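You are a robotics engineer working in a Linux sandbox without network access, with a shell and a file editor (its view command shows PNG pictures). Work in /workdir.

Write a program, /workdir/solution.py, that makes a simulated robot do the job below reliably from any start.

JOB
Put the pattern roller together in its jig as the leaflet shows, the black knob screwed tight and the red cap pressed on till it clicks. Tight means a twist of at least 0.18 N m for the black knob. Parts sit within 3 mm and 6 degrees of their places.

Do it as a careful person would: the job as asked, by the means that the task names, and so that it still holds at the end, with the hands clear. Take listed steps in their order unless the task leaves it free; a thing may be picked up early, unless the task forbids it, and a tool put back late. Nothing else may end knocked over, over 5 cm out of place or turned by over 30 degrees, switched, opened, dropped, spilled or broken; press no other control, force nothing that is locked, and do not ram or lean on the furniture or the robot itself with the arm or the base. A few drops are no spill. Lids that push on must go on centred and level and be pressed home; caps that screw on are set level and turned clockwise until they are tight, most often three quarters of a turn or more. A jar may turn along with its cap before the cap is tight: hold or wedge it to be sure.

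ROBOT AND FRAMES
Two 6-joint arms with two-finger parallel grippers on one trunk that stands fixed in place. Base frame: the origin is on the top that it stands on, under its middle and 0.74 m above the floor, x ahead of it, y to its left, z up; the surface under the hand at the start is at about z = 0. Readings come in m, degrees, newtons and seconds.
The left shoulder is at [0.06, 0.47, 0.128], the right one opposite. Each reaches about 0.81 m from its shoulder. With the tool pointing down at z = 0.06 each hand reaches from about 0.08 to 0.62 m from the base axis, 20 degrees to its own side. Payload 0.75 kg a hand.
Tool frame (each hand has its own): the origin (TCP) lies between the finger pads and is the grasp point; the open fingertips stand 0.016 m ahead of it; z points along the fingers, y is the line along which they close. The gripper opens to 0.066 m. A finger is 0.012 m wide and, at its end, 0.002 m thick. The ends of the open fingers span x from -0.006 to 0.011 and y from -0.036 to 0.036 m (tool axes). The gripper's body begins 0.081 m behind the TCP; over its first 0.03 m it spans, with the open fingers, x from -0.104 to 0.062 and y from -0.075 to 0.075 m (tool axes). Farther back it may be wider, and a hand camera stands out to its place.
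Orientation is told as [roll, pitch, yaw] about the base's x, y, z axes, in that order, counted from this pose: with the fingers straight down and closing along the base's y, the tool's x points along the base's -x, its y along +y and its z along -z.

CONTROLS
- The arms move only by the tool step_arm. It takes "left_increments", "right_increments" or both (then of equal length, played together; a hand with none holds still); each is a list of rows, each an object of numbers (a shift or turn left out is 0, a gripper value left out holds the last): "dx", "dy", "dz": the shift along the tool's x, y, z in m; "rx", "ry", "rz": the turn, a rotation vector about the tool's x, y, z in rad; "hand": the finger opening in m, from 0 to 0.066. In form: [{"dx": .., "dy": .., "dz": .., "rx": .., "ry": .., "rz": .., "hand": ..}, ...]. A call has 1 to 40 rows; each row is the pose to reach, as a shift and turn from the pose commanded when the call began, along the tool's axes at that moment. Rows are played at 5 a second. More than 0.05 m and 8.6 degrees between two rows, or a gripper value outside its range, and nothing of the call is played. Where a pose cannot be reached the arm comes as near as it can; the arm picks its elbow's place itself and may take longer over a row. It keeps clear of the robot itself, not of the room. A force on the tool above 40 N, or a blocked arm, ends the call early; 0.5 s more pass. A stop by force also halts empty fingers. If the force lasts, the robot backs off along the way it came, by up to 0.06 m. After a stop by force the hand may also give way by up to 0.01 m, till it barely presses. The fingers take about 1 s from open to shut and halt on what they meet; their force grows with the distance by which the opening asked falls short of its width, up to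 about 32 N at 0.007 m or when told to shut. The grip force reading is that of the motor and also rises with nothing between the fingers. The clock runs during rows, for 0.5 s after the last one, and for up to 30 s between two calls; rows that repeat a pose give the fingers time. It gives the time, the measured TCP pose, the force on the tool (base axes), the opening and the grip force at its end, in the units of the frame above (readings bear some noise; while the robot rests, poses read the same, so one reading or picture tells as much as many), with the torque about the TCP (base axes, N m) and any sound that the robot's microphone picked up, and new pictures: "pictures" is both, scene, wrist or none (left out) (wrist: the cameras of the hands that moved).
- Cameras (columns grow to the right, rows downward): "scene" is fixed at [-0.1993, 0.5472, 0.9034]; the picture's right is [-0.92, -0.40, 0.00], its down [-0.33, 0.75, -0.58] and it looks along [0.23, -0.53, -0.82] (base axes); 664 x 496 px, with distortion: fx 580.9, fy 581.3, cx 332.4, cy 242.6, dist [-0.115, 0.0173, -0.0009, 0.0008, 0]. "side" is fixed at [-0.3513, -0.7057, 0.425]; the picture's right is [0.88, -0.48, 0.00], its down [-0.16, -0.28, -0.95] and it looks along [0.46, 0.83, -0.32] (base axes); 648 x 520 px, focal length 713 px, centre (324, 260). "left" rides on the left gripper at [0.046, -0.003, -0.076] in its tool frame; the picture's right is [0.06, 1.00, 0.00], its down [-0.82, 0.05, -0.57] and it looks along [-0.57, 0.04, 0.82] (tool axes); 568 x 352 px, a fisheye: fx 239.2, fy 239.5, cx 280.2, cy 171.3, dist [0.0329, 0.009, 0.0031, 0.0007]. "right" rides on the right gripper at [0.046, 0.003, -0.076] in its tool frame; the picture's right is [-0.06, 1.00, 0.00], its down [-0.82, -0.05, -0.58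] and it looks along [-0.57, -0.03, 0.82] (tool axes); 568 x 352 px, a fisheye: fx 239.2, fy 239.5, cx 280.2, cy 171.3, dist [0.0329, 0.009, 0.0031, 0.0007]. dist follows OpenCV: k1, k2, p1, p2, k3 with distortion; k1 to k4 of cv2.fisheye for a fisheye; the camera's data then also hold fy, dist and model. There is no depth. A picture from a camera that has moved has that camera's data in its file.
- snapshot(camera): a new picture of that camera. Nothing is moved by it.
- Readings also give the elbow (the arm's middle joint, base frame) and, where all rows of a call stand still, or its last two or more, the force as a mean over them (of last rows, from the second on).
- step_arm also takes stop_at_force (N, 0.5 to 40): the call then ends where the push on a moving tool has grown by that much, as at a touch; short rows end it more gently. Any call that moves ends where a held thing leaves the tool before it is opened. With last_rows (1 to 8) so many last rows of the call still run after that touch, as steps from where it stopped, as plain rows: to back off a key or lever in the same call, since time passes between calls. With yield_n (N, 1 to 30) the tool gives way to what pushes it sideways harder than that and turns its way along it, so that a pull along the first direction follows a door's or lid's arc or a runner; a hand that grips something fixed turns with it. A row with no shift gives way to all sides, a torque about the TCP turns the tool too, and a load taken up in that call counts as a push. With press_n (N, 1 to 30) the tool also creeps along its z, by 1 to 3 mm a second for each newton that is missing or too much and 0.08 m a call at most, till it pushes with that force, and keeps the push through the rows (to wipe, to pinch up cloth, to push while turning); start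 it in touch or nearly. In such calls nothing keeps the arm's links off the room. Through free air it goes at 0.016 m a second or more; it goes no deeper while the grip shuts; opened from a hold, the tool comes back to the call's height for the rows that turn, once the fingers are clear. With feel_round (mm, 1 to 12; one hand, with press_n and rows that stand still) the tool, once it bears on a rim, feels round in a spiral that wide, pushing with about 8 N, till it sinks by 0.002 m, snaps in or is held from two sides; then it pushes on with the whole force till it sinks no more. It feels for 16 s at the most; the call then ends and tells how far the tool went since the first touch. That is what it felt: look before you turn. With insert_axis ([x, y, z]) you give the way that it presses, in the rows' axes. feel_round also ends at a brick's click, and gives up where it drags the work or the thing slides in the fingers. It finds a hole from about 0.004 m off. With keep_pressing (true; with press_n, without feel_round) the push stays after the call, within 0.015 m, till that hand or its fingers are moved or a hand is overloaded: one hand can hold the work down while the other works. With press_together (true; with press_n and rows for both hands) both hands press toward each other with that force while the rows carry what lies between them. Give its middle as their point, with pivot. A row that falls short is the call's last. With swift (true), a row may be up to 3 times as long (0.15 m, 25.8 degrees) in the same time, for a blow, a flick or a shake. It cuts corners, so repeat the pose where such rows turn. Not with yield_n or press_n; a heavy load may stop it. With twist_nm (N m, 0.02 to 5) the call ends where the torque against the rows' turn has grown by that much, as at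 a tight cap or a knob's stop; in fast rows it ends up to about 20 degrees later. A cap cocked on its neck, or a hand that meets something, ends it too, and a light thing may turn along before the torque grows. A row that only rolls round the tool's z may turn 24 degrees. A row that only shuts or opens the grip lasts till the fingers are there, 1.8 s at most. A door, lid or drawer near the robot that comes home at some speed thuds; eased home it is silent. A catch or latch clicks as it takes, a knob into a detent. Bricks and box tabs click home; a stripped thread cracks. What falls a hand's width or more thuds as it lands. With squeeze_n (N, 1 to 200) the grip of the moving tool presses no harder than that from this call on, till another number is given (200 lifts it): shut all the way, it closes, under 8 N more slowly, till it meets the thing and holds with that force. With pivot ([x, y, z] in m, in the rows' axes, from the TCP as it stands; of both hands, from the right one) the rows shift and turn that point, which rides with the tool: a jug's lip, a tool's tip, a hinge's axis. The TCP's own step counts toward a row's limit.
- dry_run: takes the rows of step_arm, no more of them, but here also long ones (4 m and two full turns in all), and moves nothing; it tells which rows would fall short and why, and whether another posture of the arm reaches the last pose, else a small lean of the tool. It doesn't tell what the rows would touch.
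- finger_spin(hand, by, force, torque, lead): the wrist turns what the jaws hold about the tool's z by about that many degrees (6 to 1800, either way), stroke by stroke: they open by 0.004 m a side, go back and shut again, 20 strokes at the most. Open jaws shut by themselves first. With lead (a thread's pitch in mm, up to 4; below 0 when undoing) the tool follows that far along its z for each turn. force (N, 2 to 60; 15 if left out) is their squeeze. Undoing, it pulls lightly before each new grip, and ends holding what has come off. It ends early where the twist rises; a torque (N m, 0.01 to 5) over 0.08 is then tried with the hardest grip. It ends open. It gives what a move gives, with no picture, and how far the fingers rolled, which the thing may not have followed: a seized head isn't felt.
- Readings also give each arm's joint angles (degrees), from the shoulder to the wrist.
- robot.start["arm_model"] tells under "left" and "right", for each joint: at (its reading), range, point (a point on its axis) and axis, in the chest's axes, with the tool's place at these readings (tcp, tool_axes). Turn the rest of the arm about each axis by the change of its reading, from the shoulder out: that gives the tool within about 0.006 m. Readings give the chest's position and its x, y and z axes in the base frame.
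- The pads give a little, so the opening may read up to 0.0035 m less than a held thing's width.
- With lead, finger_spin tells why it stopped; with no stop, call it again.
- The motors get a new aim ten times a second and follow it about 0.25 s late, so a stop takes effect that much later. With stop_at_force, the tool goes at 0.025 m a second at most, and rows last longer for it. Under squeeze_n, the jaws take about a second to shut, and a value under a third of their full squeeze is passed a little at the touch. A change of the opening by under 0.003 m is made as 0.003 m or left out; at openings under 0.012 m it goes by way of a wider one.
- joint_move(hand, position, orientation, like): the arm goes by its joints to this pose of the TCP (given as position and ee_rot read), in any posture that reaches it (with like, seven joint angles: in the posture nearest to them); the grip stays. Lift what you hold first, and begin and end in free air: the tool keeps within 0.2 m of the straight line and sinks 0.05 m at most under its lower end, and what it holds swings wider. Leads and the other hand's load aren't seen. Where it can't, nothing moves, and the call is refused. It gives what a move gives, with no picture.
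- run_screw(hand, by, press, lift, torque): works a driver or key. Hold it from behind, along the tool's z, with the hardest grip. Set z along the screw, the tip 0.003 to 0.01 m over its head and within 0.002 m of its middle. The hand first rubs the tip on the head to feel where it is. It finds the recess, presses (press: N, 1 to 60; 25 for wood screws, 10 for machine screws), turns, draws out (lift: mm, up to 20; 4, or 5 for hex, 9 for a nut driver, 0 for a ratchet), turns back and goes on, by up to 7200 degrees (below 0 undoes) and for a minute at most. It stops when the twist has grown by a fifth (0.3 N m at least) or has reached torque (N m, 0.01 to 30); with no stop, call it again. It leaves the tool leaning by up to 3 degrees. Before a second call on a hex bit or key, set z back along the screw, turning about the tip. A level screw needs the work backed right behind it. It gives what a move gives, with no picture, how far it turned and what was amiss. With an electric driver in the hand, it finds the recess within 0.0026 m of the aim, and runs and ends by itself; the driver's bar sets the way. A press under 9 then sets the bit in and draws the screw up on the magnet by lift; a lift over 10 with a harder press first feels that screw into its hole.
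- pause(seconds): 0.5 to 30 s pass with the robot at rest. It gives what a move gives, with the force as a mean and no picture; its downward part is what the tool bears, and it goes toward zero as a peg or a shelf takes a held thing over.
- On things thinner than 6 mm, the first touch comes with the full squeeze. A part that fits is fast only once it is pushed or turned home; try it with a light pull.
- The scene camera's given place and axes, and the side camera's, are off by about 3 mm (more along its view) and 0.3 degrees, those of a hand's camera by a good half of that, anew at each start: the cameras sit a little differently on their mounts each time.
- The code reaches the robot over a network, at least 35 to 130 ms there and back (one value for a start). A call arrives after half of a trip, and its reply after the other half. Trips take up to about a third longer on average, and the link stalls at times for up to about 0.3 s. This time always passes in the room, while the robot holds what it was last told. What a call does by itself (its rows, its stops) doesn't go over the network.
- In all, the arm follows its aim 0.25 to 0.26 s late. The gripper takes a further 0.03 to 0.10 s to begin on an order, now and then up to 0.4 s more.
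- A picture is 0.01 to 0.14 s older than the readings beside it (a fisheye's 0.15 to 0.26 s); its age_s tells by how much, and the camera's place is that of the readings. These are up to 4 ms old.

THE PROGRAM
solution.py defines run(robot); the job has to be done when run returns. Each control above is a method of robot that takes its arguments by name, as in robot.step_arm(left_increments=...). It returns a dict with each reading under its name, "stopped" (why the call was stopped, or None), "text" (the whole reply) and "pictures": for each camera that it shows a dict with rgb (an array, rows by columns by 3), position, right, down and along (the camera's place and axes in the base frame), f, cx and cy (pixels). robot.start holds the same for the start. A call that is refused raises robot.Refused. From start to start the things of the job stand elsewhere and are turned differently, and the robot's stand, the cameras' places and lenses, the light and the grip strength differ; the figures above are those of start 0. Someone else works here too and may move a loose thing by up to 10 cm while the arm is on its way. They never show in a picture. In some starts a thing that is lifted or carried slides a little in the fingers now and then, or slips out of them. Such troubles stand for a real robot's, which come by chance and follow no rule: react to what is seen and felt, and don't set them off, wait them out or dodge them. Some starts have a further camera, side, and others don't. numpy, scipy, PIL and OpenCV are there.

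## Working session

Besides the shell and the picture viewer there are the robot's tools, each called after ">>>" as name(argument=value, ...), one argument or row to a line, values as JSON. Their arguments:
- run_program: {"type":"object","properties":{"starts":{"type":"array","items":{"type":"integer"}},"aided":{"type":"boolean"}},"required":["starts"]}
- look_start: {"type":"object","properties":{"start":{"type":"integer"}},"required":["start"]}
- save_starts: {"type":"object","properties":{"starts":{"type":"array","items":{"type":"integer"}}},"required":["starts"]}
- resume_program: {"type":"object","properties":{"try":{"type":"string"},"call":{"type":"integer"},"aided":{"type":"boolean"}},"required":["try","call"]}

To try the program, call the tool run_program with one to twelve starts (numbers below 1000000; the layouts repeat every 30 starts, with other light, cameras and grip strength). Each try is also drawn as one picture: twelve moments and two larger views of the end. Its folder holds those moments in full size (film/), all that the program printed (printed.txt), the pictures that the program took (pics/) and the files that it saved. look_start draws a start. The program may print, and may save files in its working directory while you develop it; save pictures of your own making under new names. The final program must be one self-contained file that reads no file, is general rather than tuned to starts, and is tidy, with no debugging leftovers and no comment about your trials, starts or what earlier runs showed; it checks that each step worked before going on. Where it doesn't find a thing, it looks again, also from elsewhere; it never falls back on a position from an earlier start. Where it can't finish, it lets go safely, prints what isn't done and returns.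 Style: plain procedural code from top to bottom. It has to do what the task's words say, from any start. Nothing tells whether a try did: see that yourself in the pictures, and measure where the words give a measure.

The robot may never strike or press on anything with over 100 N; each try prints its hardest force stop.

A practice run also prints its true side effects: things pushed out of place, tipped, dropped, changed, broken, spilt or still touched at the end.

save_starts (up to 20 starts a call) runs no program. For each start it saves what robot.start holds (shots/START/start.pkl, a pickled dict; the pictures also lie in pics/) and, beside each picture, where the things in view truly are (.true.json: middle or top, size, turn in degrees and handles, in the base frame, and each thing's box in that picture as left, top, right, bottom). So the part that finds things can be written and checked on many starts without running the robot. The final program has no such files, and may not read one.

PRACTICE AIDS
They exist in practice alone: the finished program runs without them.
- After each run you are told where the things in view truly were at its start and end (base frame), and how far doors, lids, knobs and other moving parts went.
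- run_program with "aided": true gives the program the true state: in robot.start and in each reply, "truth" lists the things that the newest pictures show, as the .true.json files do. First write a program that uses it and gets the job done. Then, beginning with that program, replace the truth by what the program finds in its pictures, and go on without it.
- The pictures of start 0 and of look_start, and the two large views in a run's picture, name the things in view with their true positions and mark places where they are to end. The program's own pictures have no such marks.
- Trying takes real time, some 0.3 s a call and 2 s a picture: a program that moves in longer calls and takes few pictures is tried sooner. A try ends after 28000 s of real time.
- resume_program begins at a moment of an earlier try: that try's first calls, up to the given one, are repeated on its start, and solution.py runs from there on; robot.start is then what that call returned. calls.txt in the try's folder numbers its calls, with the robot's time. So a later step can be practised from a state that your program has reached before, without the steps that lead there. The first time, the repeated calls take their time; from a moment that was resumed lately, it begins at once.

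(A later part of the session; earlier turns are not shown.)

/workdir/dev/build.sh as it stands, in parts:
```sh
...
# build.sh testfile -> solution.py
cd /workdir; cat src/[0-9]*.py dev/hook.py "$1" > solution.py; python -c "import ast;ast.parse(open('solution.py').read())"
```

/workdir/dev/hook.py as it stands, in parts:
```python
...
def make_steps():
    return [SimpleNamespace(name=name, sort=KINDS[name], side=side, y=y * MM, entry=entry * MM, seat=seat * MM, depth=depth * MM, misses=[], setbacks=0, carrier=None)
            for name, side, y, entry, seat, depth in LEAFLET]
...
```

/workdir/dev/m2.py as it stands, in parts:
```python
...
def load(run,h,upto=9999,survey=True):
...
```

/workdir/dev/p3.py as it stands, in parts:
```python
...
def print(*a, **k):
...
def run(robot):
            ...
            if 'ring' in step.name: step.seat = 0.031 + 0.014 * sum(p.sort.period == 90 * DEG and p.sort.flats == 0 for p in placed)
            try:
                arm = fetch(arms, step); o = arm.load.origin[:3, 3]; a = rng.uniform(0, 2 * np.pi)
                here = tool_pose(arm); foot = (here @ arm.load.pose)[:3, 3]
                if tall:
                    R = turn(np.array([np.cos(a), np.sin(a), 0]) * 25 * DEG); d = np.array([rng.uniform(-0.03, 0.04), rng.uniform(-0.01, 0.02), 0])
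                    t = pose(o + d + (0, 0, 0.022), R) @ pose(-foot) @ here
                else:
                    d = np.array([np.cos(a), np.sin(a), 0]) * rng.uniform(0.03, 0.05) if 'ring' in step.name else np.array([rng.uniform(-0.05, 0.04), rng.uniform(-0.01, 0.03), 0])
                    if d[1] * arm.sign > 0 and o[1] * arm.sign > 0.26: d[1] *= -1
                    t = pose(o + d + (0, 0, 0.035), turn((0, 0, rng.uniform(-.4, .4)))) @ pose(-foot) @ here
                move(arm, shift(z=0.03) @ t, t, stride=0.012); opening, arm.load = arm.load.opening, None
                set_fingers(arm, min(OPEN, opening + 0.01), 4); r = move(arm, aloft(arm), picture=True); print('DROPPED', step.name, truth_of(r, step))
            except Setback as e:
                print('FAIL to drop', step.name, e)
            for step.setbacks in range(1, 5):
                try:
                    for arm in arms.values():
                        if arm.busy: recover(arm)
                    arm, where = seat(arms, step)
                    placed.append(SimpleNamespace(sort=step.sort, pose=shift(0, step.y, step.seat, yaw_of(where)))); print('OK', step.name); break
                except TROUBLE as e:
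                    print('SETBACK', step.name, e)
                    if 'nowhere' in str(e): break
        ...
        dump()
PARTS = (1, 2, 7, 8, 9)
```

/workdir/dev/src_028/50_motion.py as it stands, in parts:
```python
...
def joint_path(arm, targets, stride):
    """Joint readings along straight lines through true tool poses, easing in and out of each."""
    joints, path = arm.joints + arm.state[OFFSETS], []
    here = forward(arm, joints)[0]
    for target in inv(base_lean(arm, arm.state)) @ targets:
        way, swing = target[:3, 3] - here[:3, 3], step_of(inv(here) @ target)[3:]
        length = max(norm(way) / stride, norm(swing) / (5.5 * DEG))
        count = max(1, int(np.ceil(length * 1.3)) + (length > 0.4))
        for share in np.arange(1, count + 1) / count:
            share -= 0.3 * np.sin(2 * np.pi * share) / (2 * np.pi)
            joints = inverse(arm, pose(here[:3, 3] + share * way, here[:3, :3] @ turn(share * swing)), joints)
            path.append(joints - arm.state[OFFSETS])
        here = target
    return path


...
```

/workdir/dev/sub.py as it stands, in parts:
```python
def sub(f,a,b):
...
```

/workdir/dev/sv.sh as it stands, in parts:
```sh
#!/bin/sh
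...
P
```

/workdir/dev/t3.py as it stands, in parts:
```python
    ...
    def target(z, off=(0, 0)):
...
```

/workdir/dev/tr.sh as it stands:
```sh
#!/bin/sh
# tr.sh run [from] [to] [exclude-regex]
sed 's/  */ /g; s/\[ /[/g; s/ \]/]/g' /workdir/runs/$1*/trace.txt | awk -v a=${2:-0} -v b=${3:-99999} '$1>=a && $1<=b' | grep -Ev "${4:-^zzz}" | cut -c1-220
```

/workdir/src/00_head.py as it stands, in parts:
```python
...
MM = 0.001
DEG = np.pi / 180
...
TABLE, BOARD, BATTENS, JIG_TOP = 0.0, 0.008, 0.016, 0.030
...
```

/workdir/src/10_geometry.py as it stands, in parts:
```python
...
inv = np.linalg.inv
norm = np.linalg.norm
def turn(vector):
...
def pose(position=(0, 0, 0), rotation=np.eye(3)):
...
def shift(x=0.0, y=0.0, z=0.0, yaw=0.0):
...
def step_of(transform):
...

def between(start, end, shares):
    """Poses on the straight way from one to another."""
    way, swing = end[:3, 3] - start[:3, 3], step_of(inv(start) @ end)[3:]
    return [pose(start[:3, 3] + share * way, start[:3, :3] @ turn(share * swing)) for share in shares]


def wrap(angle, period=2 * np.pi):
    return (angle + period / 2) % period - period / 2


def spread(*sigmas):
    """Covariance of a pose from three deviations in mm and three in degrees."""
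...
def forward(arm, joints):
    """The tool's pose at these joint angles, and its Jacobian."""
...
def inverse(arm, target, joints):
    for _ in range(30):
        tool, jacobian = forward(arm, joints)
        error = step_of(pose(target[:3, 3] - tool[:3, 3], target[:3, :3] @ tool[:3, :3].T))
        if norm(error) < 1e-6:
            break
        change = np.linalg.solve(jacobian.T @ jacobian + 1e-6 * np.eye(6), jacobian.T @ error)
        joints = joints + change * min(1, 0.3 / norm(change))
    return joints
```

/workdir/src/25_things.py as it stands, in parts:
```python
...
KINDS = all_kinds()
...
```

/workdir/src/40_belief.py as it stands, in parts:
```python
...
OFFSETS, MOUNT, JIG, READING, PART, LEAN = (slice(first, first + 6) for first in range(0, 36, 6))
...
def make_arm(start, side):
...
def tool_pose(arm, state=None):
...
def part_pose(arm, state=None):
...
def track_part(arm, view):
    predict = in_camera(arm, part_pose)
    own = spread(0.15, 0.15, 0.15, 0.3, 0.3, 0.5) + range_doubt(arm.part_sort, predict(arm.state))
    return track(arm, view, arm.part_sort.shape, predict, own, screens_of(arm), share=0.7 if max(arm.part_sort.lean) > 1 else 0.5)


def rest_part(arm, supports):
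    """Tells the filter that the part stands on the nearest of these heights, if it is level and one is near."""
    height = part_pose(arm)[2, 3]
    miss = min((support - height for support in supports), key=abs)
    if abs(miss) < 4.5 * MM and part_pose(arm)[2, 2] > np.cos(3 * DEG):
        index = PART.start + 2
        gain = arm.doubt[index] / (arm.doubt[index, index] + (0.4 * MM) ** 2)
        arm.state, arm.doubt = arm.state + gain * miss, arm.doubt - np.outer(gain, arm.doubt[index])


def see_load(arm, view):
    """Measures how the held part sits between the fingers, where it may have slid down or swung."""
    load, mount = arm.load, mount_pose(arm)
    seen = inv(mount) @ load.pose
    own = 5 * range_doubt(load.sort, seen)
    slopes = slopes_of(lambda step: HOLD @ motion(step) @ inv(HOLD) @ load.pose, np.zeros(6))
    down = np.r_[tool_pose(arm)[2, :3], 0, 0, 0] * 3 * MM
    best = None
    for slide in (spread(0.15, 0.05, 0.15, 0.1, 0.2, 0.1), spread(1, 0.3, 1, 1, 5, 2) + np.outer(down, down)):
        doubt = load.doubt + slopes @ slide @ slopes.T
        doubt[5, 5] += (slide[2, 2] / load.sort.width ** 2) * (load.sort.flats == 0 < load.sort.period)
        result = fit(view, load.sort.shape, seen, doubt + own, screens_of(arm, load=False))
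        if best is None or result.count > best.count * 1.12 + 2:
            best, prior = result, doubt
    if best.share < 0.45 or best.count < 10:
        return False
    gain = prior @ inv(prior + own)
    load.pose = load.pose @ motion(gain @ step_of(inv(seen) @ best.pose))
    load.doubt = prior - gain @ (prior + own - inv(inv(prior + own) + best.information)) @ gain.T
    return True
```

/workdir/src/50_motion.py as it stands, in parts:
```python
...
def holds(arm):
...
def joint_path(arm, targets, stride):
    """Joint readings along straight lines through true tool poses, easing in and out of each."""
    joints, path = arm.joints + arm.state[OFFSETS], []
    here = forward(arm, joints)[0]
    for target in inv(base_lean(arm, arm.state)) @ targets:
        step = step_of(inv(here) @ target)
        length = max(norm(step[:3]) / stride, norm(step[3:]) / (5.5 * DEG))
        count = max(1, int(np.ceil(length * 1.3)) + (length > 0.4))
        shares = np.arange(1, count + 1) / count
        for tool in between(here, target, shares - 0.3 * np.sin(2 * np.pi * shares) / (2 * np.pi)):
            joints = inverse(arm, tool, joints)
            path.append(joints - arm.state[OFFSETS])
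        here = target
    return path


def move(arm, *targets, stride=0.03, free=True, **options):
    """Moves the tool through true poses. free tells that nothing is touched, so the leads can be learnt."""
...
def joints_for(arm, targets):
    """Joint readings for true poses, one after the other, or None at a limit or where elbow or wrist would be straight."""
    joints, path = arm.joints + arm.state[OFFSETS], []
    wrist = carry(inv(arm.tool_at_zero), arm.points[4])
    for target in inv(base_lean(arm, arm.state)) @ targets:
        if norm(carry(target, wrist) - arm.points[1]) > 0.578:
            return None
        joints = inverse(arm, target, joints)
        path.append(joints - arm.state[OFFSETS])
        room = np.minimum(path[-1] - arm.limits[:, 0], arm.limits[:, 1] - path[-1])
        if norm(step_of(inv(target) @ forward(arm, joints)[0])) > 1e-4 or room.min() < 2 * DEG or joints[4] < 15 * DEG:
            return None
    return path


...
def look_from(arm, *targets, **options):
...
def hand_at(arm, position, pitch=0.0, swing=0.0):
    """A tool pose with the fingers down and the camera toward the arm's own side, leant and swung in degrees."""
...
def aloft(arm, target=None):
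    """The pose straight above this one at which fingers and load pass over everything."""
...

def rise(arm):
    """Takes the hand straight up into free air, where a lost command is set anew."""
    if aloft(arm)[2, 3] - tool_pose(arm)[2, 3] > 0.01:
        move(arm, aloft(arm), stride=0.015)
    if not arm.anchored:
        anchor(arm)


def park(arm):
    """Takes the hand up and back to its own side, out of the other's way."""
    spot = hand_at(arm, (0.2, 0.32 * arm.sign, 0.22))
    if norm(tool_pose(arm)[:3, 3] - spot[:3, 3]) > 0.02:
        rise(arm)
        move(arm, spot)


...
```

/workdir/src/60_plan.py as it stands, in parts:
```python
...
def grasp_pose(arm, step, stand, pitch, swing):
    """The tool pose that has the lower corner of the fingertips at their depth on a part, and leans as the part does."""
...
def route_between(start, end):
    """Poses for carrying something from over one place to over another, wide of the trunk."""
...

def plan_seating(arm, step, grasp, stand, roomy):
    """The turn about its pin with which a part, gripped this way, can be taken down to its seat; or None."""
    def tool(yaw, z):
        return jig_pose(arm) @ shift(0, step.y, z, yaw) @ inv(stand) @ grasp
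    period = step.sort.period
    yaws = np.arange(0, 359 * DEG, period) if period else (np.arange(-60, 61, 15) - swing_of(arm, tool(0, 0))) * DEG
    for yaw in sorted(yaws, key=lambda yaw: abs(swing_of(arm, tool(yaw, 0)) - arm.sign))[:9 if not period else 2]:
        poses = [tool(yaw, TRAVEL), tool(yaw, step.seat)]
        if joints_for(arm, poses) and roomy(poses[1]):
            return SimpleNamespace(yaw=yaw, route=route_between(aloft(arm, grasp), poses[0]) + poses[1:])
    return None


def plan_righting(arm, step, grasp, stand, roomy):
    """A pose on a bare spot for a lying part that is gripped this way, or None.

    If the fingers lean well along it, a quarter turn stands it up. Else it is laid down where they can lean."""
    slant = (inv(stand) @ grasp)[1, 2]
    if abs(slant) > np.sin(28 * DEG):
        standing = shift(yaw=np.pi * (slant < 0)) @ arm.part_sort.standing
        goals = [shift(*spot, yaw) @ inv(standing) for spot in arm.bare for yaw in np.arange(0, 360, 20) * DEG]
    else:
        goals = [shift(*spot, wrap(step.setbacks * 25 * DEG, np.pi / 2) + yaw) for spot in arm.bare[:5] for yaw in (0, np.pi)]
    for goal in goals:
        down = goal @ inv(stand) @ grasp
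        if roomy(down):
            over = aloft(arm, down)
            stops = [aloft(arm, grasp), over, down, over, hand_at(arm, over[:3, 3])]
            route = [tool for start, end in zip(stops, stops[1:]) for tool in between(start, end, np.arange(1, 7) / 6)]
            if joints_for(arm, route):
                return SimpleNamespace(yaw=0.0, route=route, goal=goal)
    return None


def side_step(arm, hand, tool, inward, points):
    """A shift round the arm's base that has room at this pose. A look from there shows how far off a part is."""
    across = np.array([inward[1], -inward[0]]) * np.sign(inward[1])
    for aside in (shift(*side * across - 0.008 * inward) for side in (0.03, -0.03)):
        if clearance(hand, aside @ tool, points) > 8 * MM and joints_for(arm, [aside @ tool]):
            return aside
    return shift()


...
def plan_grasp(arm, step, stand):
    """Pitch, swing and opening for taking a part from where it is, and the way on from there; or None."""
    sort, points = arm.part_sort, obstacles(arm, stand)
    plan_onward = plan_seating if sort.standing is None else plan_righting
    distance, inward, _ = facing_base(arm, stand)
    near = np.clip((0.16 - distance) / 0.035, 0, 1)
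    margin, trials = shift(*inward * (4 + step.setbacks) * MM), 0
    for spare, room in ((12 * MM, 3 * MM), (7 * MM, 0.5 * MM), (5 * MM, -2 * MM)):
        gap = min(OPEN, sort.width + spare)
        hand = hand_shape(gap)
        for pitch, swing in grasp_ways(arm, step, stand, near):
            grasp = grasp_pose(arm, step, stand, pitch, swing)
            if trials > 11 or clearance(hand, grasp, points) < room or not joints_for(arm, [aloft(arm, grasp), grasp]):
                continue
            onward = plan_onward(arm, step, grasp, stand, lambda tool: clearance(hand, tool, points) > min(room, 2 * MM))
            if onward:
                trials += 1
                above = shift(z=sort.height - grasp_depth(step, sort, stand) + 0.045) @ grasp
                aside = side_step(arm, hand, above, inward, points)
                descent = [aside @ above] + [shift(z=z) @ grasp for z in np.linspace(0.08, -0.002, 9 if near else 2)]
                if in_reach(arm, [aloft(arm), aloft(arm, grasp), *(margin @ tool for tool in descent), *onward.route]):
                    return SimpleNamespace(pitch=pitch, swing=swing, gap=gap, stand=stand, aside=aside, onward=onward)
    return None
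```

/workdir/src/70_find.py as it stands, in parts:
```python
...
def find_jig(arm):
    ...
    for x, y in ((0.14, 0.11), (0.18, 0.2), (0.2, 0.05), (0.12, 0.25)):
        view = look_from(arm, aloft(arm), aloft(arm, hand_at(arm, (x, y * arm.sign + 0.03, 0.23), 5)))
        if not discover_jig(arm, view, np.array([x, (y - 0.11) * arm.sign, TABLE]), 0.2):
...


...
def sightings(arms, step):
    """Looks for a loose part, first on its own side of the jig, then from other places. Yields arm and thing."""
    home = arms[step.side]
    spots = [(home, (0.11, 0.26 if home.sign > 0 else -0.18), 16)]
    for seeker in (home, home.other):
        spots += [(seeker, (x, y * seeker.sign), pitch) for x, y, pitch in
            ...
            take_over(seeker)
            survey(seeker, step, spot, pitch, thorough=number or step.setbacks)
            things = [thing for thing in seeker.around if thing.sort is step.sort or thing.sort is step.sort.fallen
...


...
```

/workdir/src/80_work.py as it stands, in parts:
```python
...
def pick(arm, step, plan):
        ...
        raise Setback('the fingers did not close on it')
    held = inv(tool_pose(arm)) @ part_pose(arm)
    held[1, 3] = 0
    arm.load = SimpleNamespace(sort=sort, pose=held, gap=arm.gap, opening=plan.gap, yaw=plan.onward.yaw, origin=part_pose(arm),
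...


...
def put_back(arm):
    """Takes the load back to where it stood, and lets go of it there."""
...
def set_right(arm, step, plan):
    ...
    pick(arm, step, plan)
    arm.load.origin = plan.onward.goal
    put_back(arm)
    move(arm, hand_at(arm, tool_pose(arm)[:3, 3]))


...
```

```bash
cd /workdir && sh dev/sv.sh 030_start1 20 114 "core" | grep -v "part True" | cut -c1-170| head -30; echo; sh dev/sv.sh 030_start1 172 600 "grip|ink roller\*" | grep -E "plan|PRINT|False" | head -30; echo; sh dev/sv.sh 030_start2 19 300 "core|grip\*" | grep -E "plan|PRINT|False" | head -24
```

```text
20 PRINT DROPPED core [([0.138, -0.117, 0.016], 83.0, 105)]
22 survey 19 (core*, [145, -116, 0], 0.88)
23 plan {pitch: -17.0, swing: 1.666, gap: 0.03} [31. 0.7] [ 236. -246. 4. -0. -0. -155.]
51 survey 2 (core*, [236, -244, 0], 0.62)
52 survey 13 (core*, [237, -244, 0], 0.71) (core*, [244, -244, 4], 0.6)
53 plan {pitch: 35.0, swing: 27.041, gap: 0.03} [ 28.5 -12.2] [ 220. -301. 32. 90. -0. 0.]
66 TEXT step_arm None ["right hand out of reach, approached as far as the arm can: row 2 (row 2: the arm would meet the robots body; short by 0.005 m 
66 PRINT SETBACK core the arm fell short
72 TEXT step_arm None ["right hand out of reach, approached as far as the arm can: row 1 (row 1: the arm would meet the robots body; short by 0.006 m 
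72 PRINT SETBACK core the arm fell short
82 survey 12 (core*, [119, -28, 40], 0.53)
83 survey 7 (core, [219, -306, 0], 0.84) (core*, [38, -159, 0], 0.53) (core*, [13, -255, 6], 0.5)
84 plan {pitch: -17.0, swing: 0.205, gap: 0.03} [ 27.1 -15.2] False
114 PLACED core True 0.79/69 [ 0.6 58. 31.9 -0.2 -0.2 -0.1]
114 PRINT OK core
114 STEP blue ring

172 PRINT DROPPED grip [([0.114, -0.314, 0.021], 18.0, 90)]
176 plan {pitch: 30.0, swing: 18.224, gap: 0.04} [30.9 -3.4] [ 236. -296. 40. 90. -0. 0.]
177 part False 0.51/39 [ 118.9 -318.8 5.2 -0.5 -0.1 18.2]
177 PRINT SETBACK grip it is not where it was seen
182 plan {pitch: 17.0, swing: 18.003, gap: 0.04} [30.9 -3.3] [ 220. -310. 4. 0. 0. -40.]
206 plan {pitch: 17.0, swing: -38.646, gap: 0.04} [ 26.9 -15.6] [ 236. -214. 4. 0. 0. -40.]
230 plan {pitch: 0.0, swing: -38.113, gap: 0.04} [ 29.2 -10.5] [ 252. -278. 4. 0. 0. 140.]
253 plan {pitch: 0.0, swing: -34.053, gap: 0.04} [ 26.9 -15.5] [ 220. -214. 4. 0. 0. -40.]
275 PRINT SETBACK grip it cannot be brought within reach
278 plan {pitch: 0.0, swing: -42.461, gap: 0.04} [29.7 -9.2] [ 236. -278. 4. 0. 0. 165.]
304 plan {pitch: 17.0, swing: -17.926, gap: 0.04} [ 27.4 -14.5] [ 236. -198. 4. 0. 0. 165.]
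327 plan {pitch: 0.0, swing: -20.042, gap: 0.04} [29.5 -9.6] [ 236. -278. 4. 0. 0. 165.]
352 plan {pitch: 17.0, swing: -16.245, gap: 0.04} [ 27.4 -14.5] [ 236. -198. 4. 0. 0. 165.]
373 PRINT SETBACK grip it cannot be brought within reach
375 plan None None None
380 plan {pitch: 17.0, swing: -15.247, gap: 0.04} [29.5 -9.6] [ 236. -310. 4. 0. 0. 10.]
412 plan {pitch: 30.0, swing: 10.151, gap: 0.04} [ 26. -16.9] [ 240.8 -227.2 40. 20.5 -116.4 -116.4]
436 plan {pitch: 0.0, swing: 0.0, gap: 0.04} [ 29.2 -10.6] False
466 PRINT OK grip
468 plan {pitch: -10.0, swing: 0.0, gap: 0.038} [30.9 -3. ] False
480 PRINT DROPPED ink roller [([0.109, -0.174, 0.02], 172.0, 90)]
483 plan {pitch: 0.0, swing: -7.803, gap: 0.031} [30.9 2.8] [ 236. -246. 4. 0. 0. 25.]
508 plan {pitch: 35.0, swing: 23.186, gap: 0.038} [ 28.4 -12.6] [ 116.4 -224. 39.5 37.9 -104.1 -104.1]
527 plan {pitch: -10.0, swing: 0.0, gap: 0.038} [31. 2.3] False
558 PRINT OK ink roller
560 plan {pitch: 17.0, swing: -7.524, gap: 0.048} [28.2 13.1] False
569 PRINT FAIL to drop side plate the fingers did not close on it
573 plan {pitch: 0.0, swing: -7.428, gap: 0.048} [28.7 11.9] False
597 PRINT OK side plate

19 PRINT DROPPED core [([0.12, -0.122, 0.017], -28.0, 90)]
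22 plan {pitch: 17.0, swing: -29.6, gap: 0.03} [31. 2.3] [ 220. -262. 4. 0. 0. 25.]
50 plan {pitch: 35.0, swing: 24.982, gap: 0.03} [ 28.7 -11.9] [ 244.9 -135.6 32. 64.3 -76.6 -76.6]
76 plan {pitch: -17.0, swing: -1.789, gap: 0.025} [30.9 2.5] [ 220. -262. 4. 0. 0. 25.]
77 part False 0.20/5 [140.2 -30.6 29.3 0. 1.8 178.2]
77 PRINT SETBACK core it is not where it was seen
85 plan {pitch: 17.0, swing: -10.786, gap: 0.025} [27.2 15. ] [ 220. -262. 4. 0. 0. -40.]
86 part False 0.47/26 [ -3.9 -215.2 0.1 -0.3 -4.1 169.2]
86 PRINT SETBACK core it is not where it was seen
94 plan {pitch: -17.0, swing: -8.772, gap: 0.03} [30.3 -6.9] False
127 PRINT OK core
134 plan {pitch: 0.0, swing: -1.675, gap: 0.063} [31. 1.8] False
144 PRINT DROPPED blue ring [([0.113, 0.191, 0.015], -86.0, 0), ([0.197, -0.432, 0.008], -88.0, 0)]
147 plan {pitch: 0.0, swing: 34.341, gap: 0.063} [30.9 -2.7] False
170 PRINT OK blue ring
173 plan {pitch: 0.0, swing: 0.0, gap: 0.04} [31. -1.3] False
187 PRINT DROPPED grip [([0.055, -0.335, 0.013], 74.0, 90)]
202 plan None None None
216 plan None None None
229 plan None None None
253 plan None None None
267 plan None None None
280 plan None None None
288 plan {pitch: 0.0, swing: 87.878, gap: 0.033} [31. -1.] [236. 150. 4. 0. 0. 25.]
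```

```bash
cd /workdir && grep -n "route_between" src/*.py | cut -c1-170; sh dev/tr.sh 030_start1 56 72 "survey" | cut -c1-200
```

```text
src/60_plan.py:64:def route_between(start, end):
src/60_plan.py:79:            return SimpleNamespace(yaw=yaw, route=route_between(aloft(arm, grasp), poses[0]) + poses[1:])
src/70_find.py:31:    view = look_from(arm, *route_between(aloft(arm), hand_at(arm, (*spot, 0.18), pitch)), hand=OPEN)
src/80_work.py:53:    view_part(arm, step, route_between(aloft(arm), aloft(arm, first)) + [first], plan.gap)
src/80_work.py:111:        if joints_for(arm, [spot]) and sight(arm, look_from(arm, *route_between(aloft(arm), spot)), (1.5, 6)):
src/80_work.py:167:    move(arm, *route_between(aloft(arm), aloft(arm, tool)), shift(z=0.02) @ tool)
src/80_work.py:212:            where = see_placed(arm, step, look_from(arm, *route_between(aloft(arm), spot), hand=OPEN))
src/85_fasten.py:7:    move(arm, *route_between(aloft(arm), above), hand=opening)
56 mv r F [231.3 -235.1 35.5] miss [-1. -0. -0.2] 0.2 F [0.1, 1.3, 3.0] 
57 mv r F [231.3 -235.1 21.] miss [0.7 0.3 3.2] 0.3 F [-0.9, 2.8, 11.2] 
58 mv r F [231.5 -235.4 26.2] miss [-1.3 -1.5 -1.4] 0.2 F [0.6, 4.3, -2.2] 
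59 mv r F [231.5 -235.4 26.2] miss [0.3 -0.1 0.5] 0.2 F [-0.9, -0.5, -2.5] 
61 mv r F [232.7 -235. 62.1] miss [0.5 1.1 -1.5] 0.1 F [-1.1, 0.1, -3.7] 
61 load True ['0.76/25', '0.97/31'] [-8.2 -0.1 9.] up [33.2 0.2] yaw -89.8 gap 0.0168
62 mv r F [220. -323.9 62.9] miss [0.9 -0.5 0.8] 0.5 F [1.0, 0.3, 1.6] 
63 mv r F [220. -323.9 62.9] miss [0.3 -0.6 0.3] 0.1 F [-0.1, 0.5, 2.8] 
64 mv r c [220. -323.9 50.9] miss [-0.3 0.7 0.5] 0.7 F [0.1, -1.6, 3.9] 
65 mv r c [220. -323.9 48.9] miss [-0.1 1. 0.7] 1.0 F [-2.8, 2.4, 6.2] 
66 TEXT step_arm None ["right hand out of reach, approached as far as the arm can: row 2 (row 2: the arm would meet the robot's body; short by 0.005 m and 1.0 degrees)"]
66 PRINT SETBACK core the arm fell short
67 mv r F [219.8 -322.7 157.2] miss [-3.1 -1. -1.9] 1.8 F [-1.7, 0.5, -2.7] 
69 mv r F [220. -323.9 62.9] miss [-0.3 -0.3 0.1] 0.1 F [1.5, 0.4, 2.8] 
70 mv r c [220. -323.9 50.9] miss [0. 1.1 0.3] 0.5 F [1.6, -0.1, 4.3] 
71 mv r c [220. -323.9 48.9] miss [0.4 1.2 0.8] 0.8 F [-0.5, 5.2, 3.5] 
72 TEXT step_arm None ["right hand out of reach, approached as far as the arm can: row 1 (row 1: the arm would meet the robot's body; short by 0.006 m and 1.0 degrees)"]
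72 PRINT SETBACK core the arm fell short
```

```bash
cd /workdir && python - <<'E'
exec(open('dev/sub.py').read())
import re,glob
sub('src/10_geometry.py','''        joints = joints + change * min(1, 0.3 / norm(change))
    return joints
''','''        joints = joints + change * min(1, 0.3 / norm(change))
    return joints


def unwound(arm, target, joints):
    """The joints for a pose however far from these, with the wrist bent the usual way."""
    joints = inverse(arm, target, joints)
    if joints[4] < 0:
        joints = joints * (1, 1, 1, 1, -1, 1) + (0, 0, 0, np.pi, 0, np.pi)
    return inverse(arm, target, wrap(joints))
''')
between('src/10_geometry.py','def between(','def wrap(','')
between('src/50_motion.py',"        step = step_of(inv(here) @ target)\n        length","        here = target",'''        way, swing = target[:3, 3] - here[:3, 3], step_of(inv(here) @ target)[3:]
        length = max(norm(way) / stride, norm(swing) / (5.5 * DEG))
        count = max(1, int(np.ceil(length * 1.3)) + (length > 0.4))
        for share in np.arange(1, count + 1) / count:
            share -= 0.3 * np.sin(2 * np.pi * share) / (2 * np.pi)
            joints = inverse(arm, pose(here[:3, 3] + share * way, here[:3, :3] @ turn(share * swing)), joints)
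            path.append(joints - arm.state[OFFSETS])
''')
sub('src/50_motion.py','''        joints = inverse(arm, target, joints)
        path.append''','''        joints = unwound(arm, target, joints)
        path.append''')
between('src/60_plan.py','def route_between','def plan_seating','')
sub('src/50_motion.py','def rise(arm):','''def route_between(arm, start, end):
    """Poses from over one place to over another, wide of the trunk. A wide turn of the wrist is made joint by joint."""
    route = [start]
    if min(start[0, 3], end[0, 3]) < 0.09:
        near, far = sorted((start, end), key=lambda tool: tool[0, 3])
        route.append(pose((far[0, 3], near[1, 3], start[2, 3]), start[:3, :3]))
    first, last = (unwound(arm, tool, arm.joints) for tool in (route[-1], end))
    count = int(np.abs(last - first)[3:].max() / (45 * DEG)) + 1
    for joints, position in zip(np.linspace(first, last, count + 1)[1:-1], np.linspace(route[-1], end, count + 1)[1:-1, :3, 3]):
        route.append(pose(position, forward(arm, joints)[0][:3, :3]))
    return route + [end]


def route_to(arm, target):
    """Poses that lead straight up and then over everything to a pose aloft."""
    return route_between(arm, aloft(arm), target)


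def rise(arm):''')
sub('src/50_motion.py',"        move(arm, spot)\n","        move(arm, *route_to(arm, spot))\n")
for f in glob.glob('src/[678]*.py'):
    s=open(f).read(); s=s.replace('route_between(aloft(arm), ','route_to(arm, ').replace('route_between(aloft(arm, grasp)','route_between(arm, aloft(arm, grasp)'); open(f,'w').write(s)
sub('src/70_find.py',"look_from(arm, aloft(arm), aloft(arm, hand_at(arm, (x, y * arm.sign + 0.03, 0.23), 5)))","look_from(arm, *route_to(arm, aloft(arm, hand_at(arm, (x, y * arm.sign + 0.03, 0.23), 5))))")
between('src/60_plan.py',"        goals = [shift(*spot, yaw) @ inv(standing)","def side_step",'''        spots = [stand[:3, 3]] * int(stand[2, 3] < BOARD / 2) + list(arm.bare)
        goals = [shift(*spot, yaw) @ inv(standing) for spot in spots for yaw in np.arange(0, 360, 20) * DEG]
    else:
        yaw = wrap((1 + step.setbacks) * -25 * DEG * arm.sign, 2.3)
        goals = [shift(*spot, yaw + half) for spot in arm.bare[:5] for half in (0, np.pi)]
    for goal in goals:
        down = goal @ inv(stand) @ grasp
        poses = [aloft(arm, down), shift(z=-8 * MM) @ down]
        if roomy(poses[1]) and joints_for(arm, poses):
            return SimpleNamespace(yaw=0.0, route=route_between(arm, aloft(arm, grasp), poses[0]) + poses[1:], goal=goal)
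    return None


''')
sub('src/60_plan.py',"[aloft(arm), aloft(arm, grasp), *(margin","[*route_to(arm, aloft(arm, grasp)), *(margin")
sub('src/40_belief.py',"share=0.7 if max","share=0.62 if max")
between('src/40_belief.py','def rest_part','def see_load','''def rest_part(arm, supports):
    """Tells the filter that the part rests level on the nearest of these heights, if that is nearly what it holds."""
    def errors(state):
        where = part_pose(arm, state)
        return where[2, [3, 0, 1]] - (support, 0, 0)

    support = min(supports, key=lambda height: abs(height - part_pose(arm)[2, 3]))
    miss = errors(arm.state)
    if abs(miss[0]) < 4.5 * MM and norm(miss[1:]) < (3 if arm.part_sort.standing is None else 7) * DEG:
        slopes = np.transpose([errors(arm.state + 1e-4 * unit) - miss for unit in np.eye(len(arm.state))]) / 1e-4
        gain = arm.doubt @ slopes.T @ inv(slopes @ arm.doubt @ slopes.T + spread(1, 1, 0.4, 0.5, 0.5, 1)[2:5, 2:5])
        arm.state, arm.doubt = arm.state - gain @ miss, arm.doubt - gain @ slopes @ arm.doubt


''')
# hint
sub('src/70_find.py','''first on its own side of the jig, then from other places. Yields arm and thing."""
    home = arms[step.side]
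    spots = [(home, (0.11, 0.26 if home.sign > 0 else -0.18), 16)]
''','''where it was last left or else on its own side, then elsewhere. Yields arm and thing."""
    home = arms[step.side]
    spots = [(home, (0.11, 0.26 if home.sign > 0 else -0.18), 16)]
    if step.left_at is not None:
        x, y = step.left_at[:2, 3]
        seeker = arms['left' if y > 0 else 'right']
        spots.insert(0, (seeker, (np.clip(x, 0, 0.24), np.clip(abs(y) - 0.03, 0.15, 0.28) * seeker.sign), 12))
''')
sub('src/70_find.py',"thorough=number or step.setbacks)","thorough=number or step.setbacks or step.left_at is not None)")
sub('src/80_work.py',"    held = inv(tool_pose(arm)) @ part_pose(arm)\n","    step.left_at = part_pose(arm)\n    held = inv(tool_pose(arm)) @ step.left_at\n")
sub('src/80_work.py','''    arm.load.origin = plan.onward.goal
    put_back(arm)
    move(arm, hand_at(arm, tool_pose(arm)[:3, 3]))
''','''    arm.load.origin = step.left_at = plan.onward.goal
    put_back(arm)
''')
sub('src/90_run.py',"setbacks=0, carrier=None)","setbacks=0, carrier=None, left_at=None)")
sub('dev/hook.py',"setbacks=0, carrier=None)","setbacks=0, carrier=None, left_at=None)")
E
cat > dev/t_plan.py <<'E'
exec(open('/workdir/dev/lib.py').read())
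import time
in_reach=lambda arm,t: joints_for(arm,t) is not None
s=pickle.load(open('/workdir/shots/1/start.pkl','rb'))
arm=make_arm(s,'right'); arm.jig=shift(0.125,0.03,0,0); arm.placed=[]
arm.joints=inverse(arm,hand_at(arm,(0.12,-0.22,0.18),10),arm.zero)
T=lambda n,x,y,z=BOARD,a=0: SimpleNamespace(sort=KINDS[n],pose=shift(x,y,z,a))
rng=np.random.default_rng(0)
for name,others in (('core',['grip','ink roller']),('grip',['ink roller']),('ink roller',[])):
    P={'grip':T('grip',.14,-.29),'ink roller':T('ink roller',.148,-.225)}
    arm.around=[P[o] for o in others]+[T('knob',.083,-.257),T('red cap',.094,-.178),T('side plate',.025,-.209,BATTENS)]
    arm.part_sort=KINDS[name].fallen
    step=SimpleNamespace(name=name,sort=KINDS[name],depth=.035,setbacks=0)
    for lab,pos,bare in (('relaid',(.236,-.246,0),[(.22,-.31,.004),(.245,-.135,.004)]),('board',(.11,-.17,.008),[(x,y,.004) for y in (-.246,-.278,-.214,-.182,-.15,-.31) for x in (.236,.22,.252)])):
        arm.bare=np.array(bare); out=[]; t0=time.time()
        for yaw in range(-90,90,15):
            p=plan_grasp(arm,step,shift(*pos,yaw*DEG))
            if p and p.pitch>=30:
                j=np.degrees(joints_for(arm,p.onward.route[-1:])[0]); path=np.degrees(joint_path(arm,[aloft(arm,grasp_pose(arm,step,p.stand,p.pitch,p.swing))]+p.onward.route,.03))
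                out.append('%d:UP(j4 %d j5 %d j6 %d|%d %d)'%(yaw,j[3],j[4],j[5],path[:,4].min(),np.abs(path[:,[3,5]]).max()))
            else: out.append('%d:%s'%(yaw,p and 'lay'))
        print(name,lab,'%.1fs'%((time.time()-t0)/12),' '.join(out))
E
python dev/t_plan.py
```

```text
core relaid 0.1s -90:lay -75:lay -60:lay -45:lay -30:lay -15:lay 0:UP(j4 -29 j5 92 j6 155|90 155) 15:UP(j4 -29 j5 92 j6 155|90 155) 30:lay 45:lay 60:lay 75:lay
core board 0.1s -90:lay -75:UP(j4 -29 j5 92 j6 155|89 155) -60:UP(j4 -29 j5 92 j6 155|89 155) -45:UP(j4 -29 j5 92 j6 155|89 155) -30:UP(j4 -19 j5 100 j6 162|90 162) -15:lay 0:lay 15:UP(j4 -19 j5 100 j6 162|90 162) 30:UP(j4 -19 j5 100 j6 162|89 162) 45:UP(j4 -19 j5 100 j6 162|89 162) 60:UP(j4 -19 j5 100 j6 162|89 162) 75:UP(j4 -19 j5 100 j6 162|87 162)
grip relaid 0.1s -90:lay -75:lay -60:lay -45:lay -30:lay -15:lay 0:UP(j4 -29 j5 93 j6 154|90 154) 15:UP(j4 -29 j5 93 j6 154|90 154) 30:UP(j4 -30 j5 97 j6 155|89 155) 45:lay 60:lay 75:lay
grip board 0.1s -90:lay -75:UP(j4 -29 j5 93 j6 154|89 154) -60:UP(j4 -29 j5 93 j6 154|89 154) -45:UP(j4 -29 j5 93 j6 154|89 154) -30:UP(j4 -29 j5 93 j6 154|90 154) -15:lay 0:lay 15:UP(j4 -19 j5 101 j6 161|90 161) 30:lay 45:UP(j4 -19 j5 101 j6 161|89 161) 60:UP(j4 -19 j5 101 j6 161|89 161) 75:lay
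ink roller relaid 0.1s -90:lay -75:lay -60:lay -45:lay -30:lay -15:lay 0:UP(j4 -29 j5 93 j6 154|90 154) 15:UP(j4 -29 j5 93 j6 154|90 154) 30:UP(j4 -29 j5 93 j6 154|89 154) 45:UP(j4 -29 j5 93 j6 154|87 154) 60:UP(j4 -29 j5 93 j6 154|81 154) 75:UP(j4 -29 j5 93 j6 154|73 154)
ink roller board 0.1s -90:UP(j4 -29 j5 93 j6 154|88 154) -75:UP(j4 -29 j5 93 j6 154|89 154) -60:UP(j4 -29 j5 93 j6 154|89 154) -45:UP(j4 -29 j5 93 j6 154|89 154) -30:UP(j4 -29 j5 93 j6 154|90 154) -15:lay 0:lay 15:UP(j4 -19 j5 101 j6 161|90 161) 30:lay 45:UP(j4 -19 j5 101 j6 161|89 161) 60:UP(j4 -19 j5 101 j6 161|89 161) 75:UP(j4 -30 j5 97 j6 155|80 155)
```

```bash
cd /workdir && python - <<'E'
exec(open('dev/sub.py').read())
sub('src/60_plan.py',"yaw = wrap((1 + step.setbacks) * -25 * DEG * arm.sign, 2.3)","yaw = step.setbacks % 3 * -10 * DEG * arm.sign")
sub('dev/p3.py',"PARTS = (1, 2, 7, 8, 9)","PARTS = (1, 7, 8, 9)")
sub('dev/p3.py',"            for step.setbacks in range(1, 5):","            for step.setbacks in range(1, 4):")
sub('dev/p3.py',"np.array([rng.uniform(-0.05, 0.04), rng.uniform(-0.01, 0.03), 0])","np.array([rng.choice([-1, -1, 1]) * rng.uniform(0.025, 0.05), rng.uniform(-0.01, 0.03), 0])")
E
sh dev/build.sh dev/p3.py
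```

```text
(no output)
```

>>> run_program(
  starts=[3,5,6,7],
  aided=true,
)

```text
start 3: the program ran to its end; ended at 766 s after 344 calls; force stops 0; side effects: none; picture: runs/031_start3/film.png
truly, at the start (base frame, m): blue wave ring middle [0.16, 0.209, 0.015], turned -92.0 degrees; orange diamond ring middle [0.068, 0.297, 0.015], turned -80.0 degrees; teal bubble ring middle [0.163, 0.294, 0.015], turned -68.0 degrees; red zigzag ring middle [0.065, 0.212, 0.015], turned -56.0 degrees; brass collar middle [0.093, 0.357, 0.012], turned 88.0 degrees; brass collar middle [0.143, 0.355, 0.012], turned 88.0 degrees; square core middle [0.14, -0.149, 0.036], turned -85.0 degrees; ink roller middle [0.146, -0.214, 0.044], turned -85.0 degrees; wooden grip middle [0.152, -0.278, 0.044], turned -85.0 degrees; side plate middle [0.022, -0.225, 0.019], turned -85.0 degrees; black knob middle [0.09, -0.259, 0.017], turned 95.0 degrees; red axle cap middle [0.082, -0.179, 0.016], turned 95.0 degrees; pattern roller leaflet middle [0.403, -0.07, 0.133], turned -71.0 degrees; roller frame middle [0.125, 0.03, 0.072], turned -90.0 degrees; roller jig middle [0.125, 0.03, 0.015], turned -90.0 degrees; ring board middle [0.112, 0.274, 0.004], turned -92.0 degrees
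truly, at the end (base frame, m): blue wave ring middle [0.16, 0.209, 0.015], turned -92.0 degrees; orange diamond ring middle [0.068, 0.297, 0.015], turned -80.0 degrees; teal bubble ring middle [0.163, 0.294, 0.015], turned -68.0 degrees; red zigzag ring middle [0.065, 0.212, 0.015], turned -56.0 degrees; brass collar middle [0.093, 0.357, 0.012], turned 88.0 degrees; brass collar middle [0.143, 0.355, 0.012], turned 88.0 degrees; square core middle [0.125, 0.087, 0.059], turned -90.0 degrees; ink roller middle [0.125, 0.047, 0.067], turned -126.0 degrees; wooden grip middle [0.125, -0.028, 0.067], turned -108.0 degrees; side plate middle [0.125, 0.031, 0.106], turned -90.0 degrees; black knob middle [0.095, -0.26, 0.017], turned 89.0 degrees; red axle cap middle [0.086, -0.18, 0.016], turned 96.0 degrees; roller frame middle [0.125, 0.03, 0.072], turned -90.0 degrees; roller jig middle [0.125, 0.03, 0.015], turned -90.0 degrees; ring board middle [0.112, 0.274, 0.004], turned -92.0 degrees; pattern roller leaflet middle [0.403, -0.07, 0.133], turned -71.0 degrees
19 DROPPED core [([0.17, -0.17, 0.017], -173.0, 90)]
103 OK core
116 DROPPED grip [([0.215, -0.233, 0.013], -11.0, 90)]
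128 SETBACK grip stopped in row 5 (right hand): the held thing left the tool; the commanded pose is now the measured one
232 OK grip
246 DROPPED ink roller [([0.183, -0.177, 0.019], 128.0, 103)]
303 OK ink roller
316 DROPPED side plate [([0.059, -0.224, 0.016], -87.0, 18)]
344 OK side plate

start 5: the program ran to its end; ended at 608 s after 260 calls; force stops 0; side effects: none; picture: runs/031_start5/film.png
truly, at the start (base frame, m): blue wave ring middle [0.149, 0.208, 0.015], turned -95.0 degrees; orange diamond ring middle [0.061, 0.3, 0.015], turned -83.0 degrees; teal bubble ring middle [0.155, 0.293, 0.015], turned -71.0 degrees; red zigzag ring middle [0.054, 0.215, 0.015], turned -59.0 degrees; brass collar middle [0.088, 0.359, 0.012], turned 85.0 degrees; brass collar middle [0.138, 0.355, 0.012], turned 85.0 degrees; square core middle [0.137, -0.142, 0.036], turned -83.0 degrees; ink roller middle [0.146, -0.207, 0.044], turned -83.0 degrees; wooden grip middle [0.154, -0.271, 0.044], turned -83.0 degrees; side plate middle [0.023, -0.222, 0.019], turned -83.0 degrees; black knob middle [0.091, -0.254, 0.017], turned 97.0 degrees; red axle cap middle [0.081, -0.175, 0.016], turned 97.0 degrees; pattern roller leaflet middle [0.402, 0.107, 0.133], turned -102.0 degrees; roller frame middle [0.125, 0.03, 0.072], turned -90.0 degrees; roller jig middle [0.125, 0.03, 0.015], turned -90.0 degrees; roller parts board middle [0.084, -0.215, 0.011], turned -83.0 degrees
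truly, at the end (base frame, m): blue wave ring middle [0.149, 0.208, 0.015], turned -95.0 degrees; orange diamond ring middle [0.061, 0.3, 0.015], turned -83.0 degrees; teal bubble ring middle [0.155, 0.293, 0.015], turned -71.0 degrees; red zigzag ring middle [0.054, 0.215, 0.015], turned -59.0 degrees; brass collar middle [0.088, 0.359, 0.012], turned 85.0 degrees; brass collar middle [0.138, 0.355, 0.012], turned 85.0 degrees; square core middle [0.125, 0.087, 0.059], turned -89.0 degrees; ink roller middle [0.125, 0.047, 0.067], turned 40.0 degrees; wooden grip middle [0.125, -0.028, 0.067], turned -53.0 degrees; side plate middle [0.125, 0.03, 0.106], turned -90.0 degrees; black knob middle [0.091, -0.255, 0.017], turned 97.0 degrees; red axle cap middle [0.075, -0.174, 0.016], turned 98.0 degrees; roller frame middle [0.125, 0.03, 0.072], turned -90.0 degrees; roller jig middle [0.125, 0.03, 0.015], turned -90.0 degrees; ring board middle [0.104, 0.275, 0.004], turned -95.0 degrees; pattern roller leaflet middle [0.402, 0.107, 0.133], turned -102.0 degrees
26 DROPPED core [([0.152, -0.141, 0.036], -82.0, 0)]
30 SETBACK core it is not where it was seen
64 OK core
76 DROPPED grip [([0.174, -0.323, 0.019], 157.0, 99)]
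157 OK grip
169 DROPPED ink roller [([0.123, -0.189, 0.02], -94.0, 90)]
218 OK ink roller
234 DROPPED side plate [([-0.018, -0.214, 0.014], -64.0, 9)]
260 OK side plate

start 6: the program ran to its end; ended at 1265 s after 388 calls; force stops 0; side effects: none; picture: runs/031_start6/film.png
truly, at the start (base frame, m): blue wave ring middle [0.134, 0.208, 0.015], turned -97.0 degrees; orange diamond ring middle [0.05, 0.304, 0.015], turned -85.0 degrees; teal bubble ring middle [0.145, 0.292, 0.015], turned -73.0 degrees; red zigzag ring middle [0.039, 0.22, 0.015], turned -61.0 degrees; brass collar middle [0.081, 0.362, 0.012], turned 83.0 degrees; brass collar middle [0.131, 0.356, 0.012], turned 83.0 degrees; square core middle [0.129, -0.131, 0.036], turned -72.0 degrees; ink roller middle [0.149, -0.193, 0.044], turned -72.0 degrees; wooden grip middle [0.17, -0.255, 0.044], turned -72.0 degrees; side plate middle [0.032, -0.232, 0.019], turned -72.0 degrees; black knob middle [0.105, -0.25, 0.017], turned 108.0 degrees; red axle cap middle [0.08, -0.174, 0.016], turned 108.0 degrees; pattern roller leaflet middle [0.428, 0.067, 0.133], turned -83.0 degrees; roller frame middle [0.125, 0.03, 0.072], turned -90.0 degrees; roller jig middle [0.125, 0.03, 0.015], turned -90.0 degrees; roller parts board middle [0.09, -0.213, 0.011], turned -72.0 degrees
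truly, at the end (base frame, m): blue wave ring middle [0.134, 0.208, 0.015], turned -97.0 degrees; orange diamond ring middle [0.05, 0.304, 0.015], turned -85.0 degrees; teal bubble ring middle [0.145, 0.292, 0.015], turned -73.0 degrees; red zigzag ring middle [0.039, 0.22, 0.015], turned -61.0 degrees; brass collar middle [0.081, 0.362, 0.012], turned 83.0 degrees; brass collar middle [0.131, 0.356, 0.012], turned 83.0 degrees; square core middle [0.126, 0.088, 0.059], turned 90.0 degrees; ink roller middle [0.125, 0.048, 0.067], turned 91.0 degrees; wooden grip middle [0.229, -0.386, 0.013], turned 128.0 degrees; side plate middle [0.125, 0.03, 0.104], turned -90.0 degrees; black knob middle [0.104, -0.251, 0.017], turned 108.0 degrees; red axle cap middle [0.08, -0.175, 0.016], turned 108.0 degrees; roller frame middle [0.125, 0.03, 0.072], turned -90.0 degrees; roller jig middle [0.125, 0.031, 0.015], turned -90.0 degrees; ring board middle [0.092, 0.277, 0.004], turned -97.0 degrees; roller parts board middle [0.09, -0.214, 0.011], turned -72.0 degrees
19 DROPPED core [([0.16, -0.143, 0.017], -171.0, 90)]
108 OK core
121 DROPPED grip [([0.229, -0.386, 0.013], 128.0, 90)]
154 SETBACK grip it is not where it was seen
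199 SETBACK grip it is not where it was seen
230 SETBACK grip it is not where it was seen
244 DROPPED ink roller [([0.221, -0.18, 0.012], -49.0, 90)]
348 OK ink roller
361 DROPPED side plate [([-0.029, -0.241, 0.007], -64.0, 13)]
388 OK side plate

start 7: the program ran to its end; ended at 533 s after 240 calls; force stops 0; side effects: none; picture: runs/031_start7/film.png
truly, at the start (base frame, m): blue wave ring middle [0.152, 0.21, 0.015], turned -98.0 degrees; orange diamond ring middle [0.069, 0.307, 0.015], turned -86.0 degrees; teal bubble ring middle [0.164, 0.294, 0.015], turned -74.0 degrees; red zigzag ring middle [0.058, 0.223, 0.015], turned -62.0 degrees; brass collar middle [0.1, 0.364, 0.012], turned 82.0 degrees; brass collar middle [0.15, 0.358, 0.012], turned 82.0 degrees; square core middle [0.151, -0.159, 0.036], turned -104.0 degrees; ink roller middle [0.136, -0.222, 0.044], turned -104.0 degrees; wooden grip middle [0.12, -0.285, 0.044], turned -104.0 degrees; side plate middle [0.015, -0.193, 0.019], turned -104.0 degrees; black knob middle [0.068, -0.247, 0.017], turned 76.0 degrees; red axle cap middle [0.087, -0.169, 0.016], turned 76.0 degrees; pattern roller leaflet middle [0.451, 0.106, 0.133], turned -93.0 degrees; roller frame middle [0.125, 0.03, 0.072], turned -90.0 degrees; roller jig middle [0.125, 0.03, 0.015], turned -90.0 degrees; ring board middle [0.111, 0.279, 0.004], turned -98.0 degrees
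truly, at the end (base frame, m): blue wave ring middle [0.152, 0.21, 0.015], turned -98.0 degrees; orange diamond ring middle [0.069, 0.307, 0.015], turned -86.0 degrees; teal bubble ring middle [0.164, 0.294, 0.015], turned -74.0 degrees; red zigzag ring middle [0.058, 0.223, 0.015], turned -62.0 degrees; brass collar middle [0.1, 0.364, 0.012], turned 82.0 degrees; brass collar middle [0.15, 0.358, 0.012], turned 82.0 degrees; square core middle [0.125, 0.087, 0.059], turned 1.0 degrees; ink roller middle [0.125, 0.047, 0.067], turned -125.0 degrees; wooden grip middle [0.125, -0.028, 0.067], turned -125.0 degrees; side plate middle [0.125, 0.031, 0.106], turned -90.0 degrees; black knob middle [0.067, -0.248, 0.017], turned 76.0 degrees; red axle cap middle [0.087, -0.171, 0.016], turned 76.0 degrees; roller frame middle [0.125, 0.03, 0.072], turned -90.0 degrees; roller jig middle [0.125, 0.03, 0.015], turned -90.0 degrees; ring board middle [0.111, 0.279, 0.004], turned -98.0 degrees; roller parts board middle [0.075, -0.209, 0.011], turned -104.0 degrees
21 DROPPED core [([0.17, -0.171, 0.017], 137.0, 90)]
80 OK core
93 DROPPED grip [([0.1, -0.279, 0.044], -129.0, 0)]
126 OK grip
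139 DROPPED ink roller [([0.102, -0.257, 0.02], -17.0, 90), ([0.27, -0.432, 0.008], -84.0, 0)]
199 OK ink roller
215 DROPPED side plate [([-0.032, -0.187, 0.007], -104.0, 14)]
240 OK side plate
```

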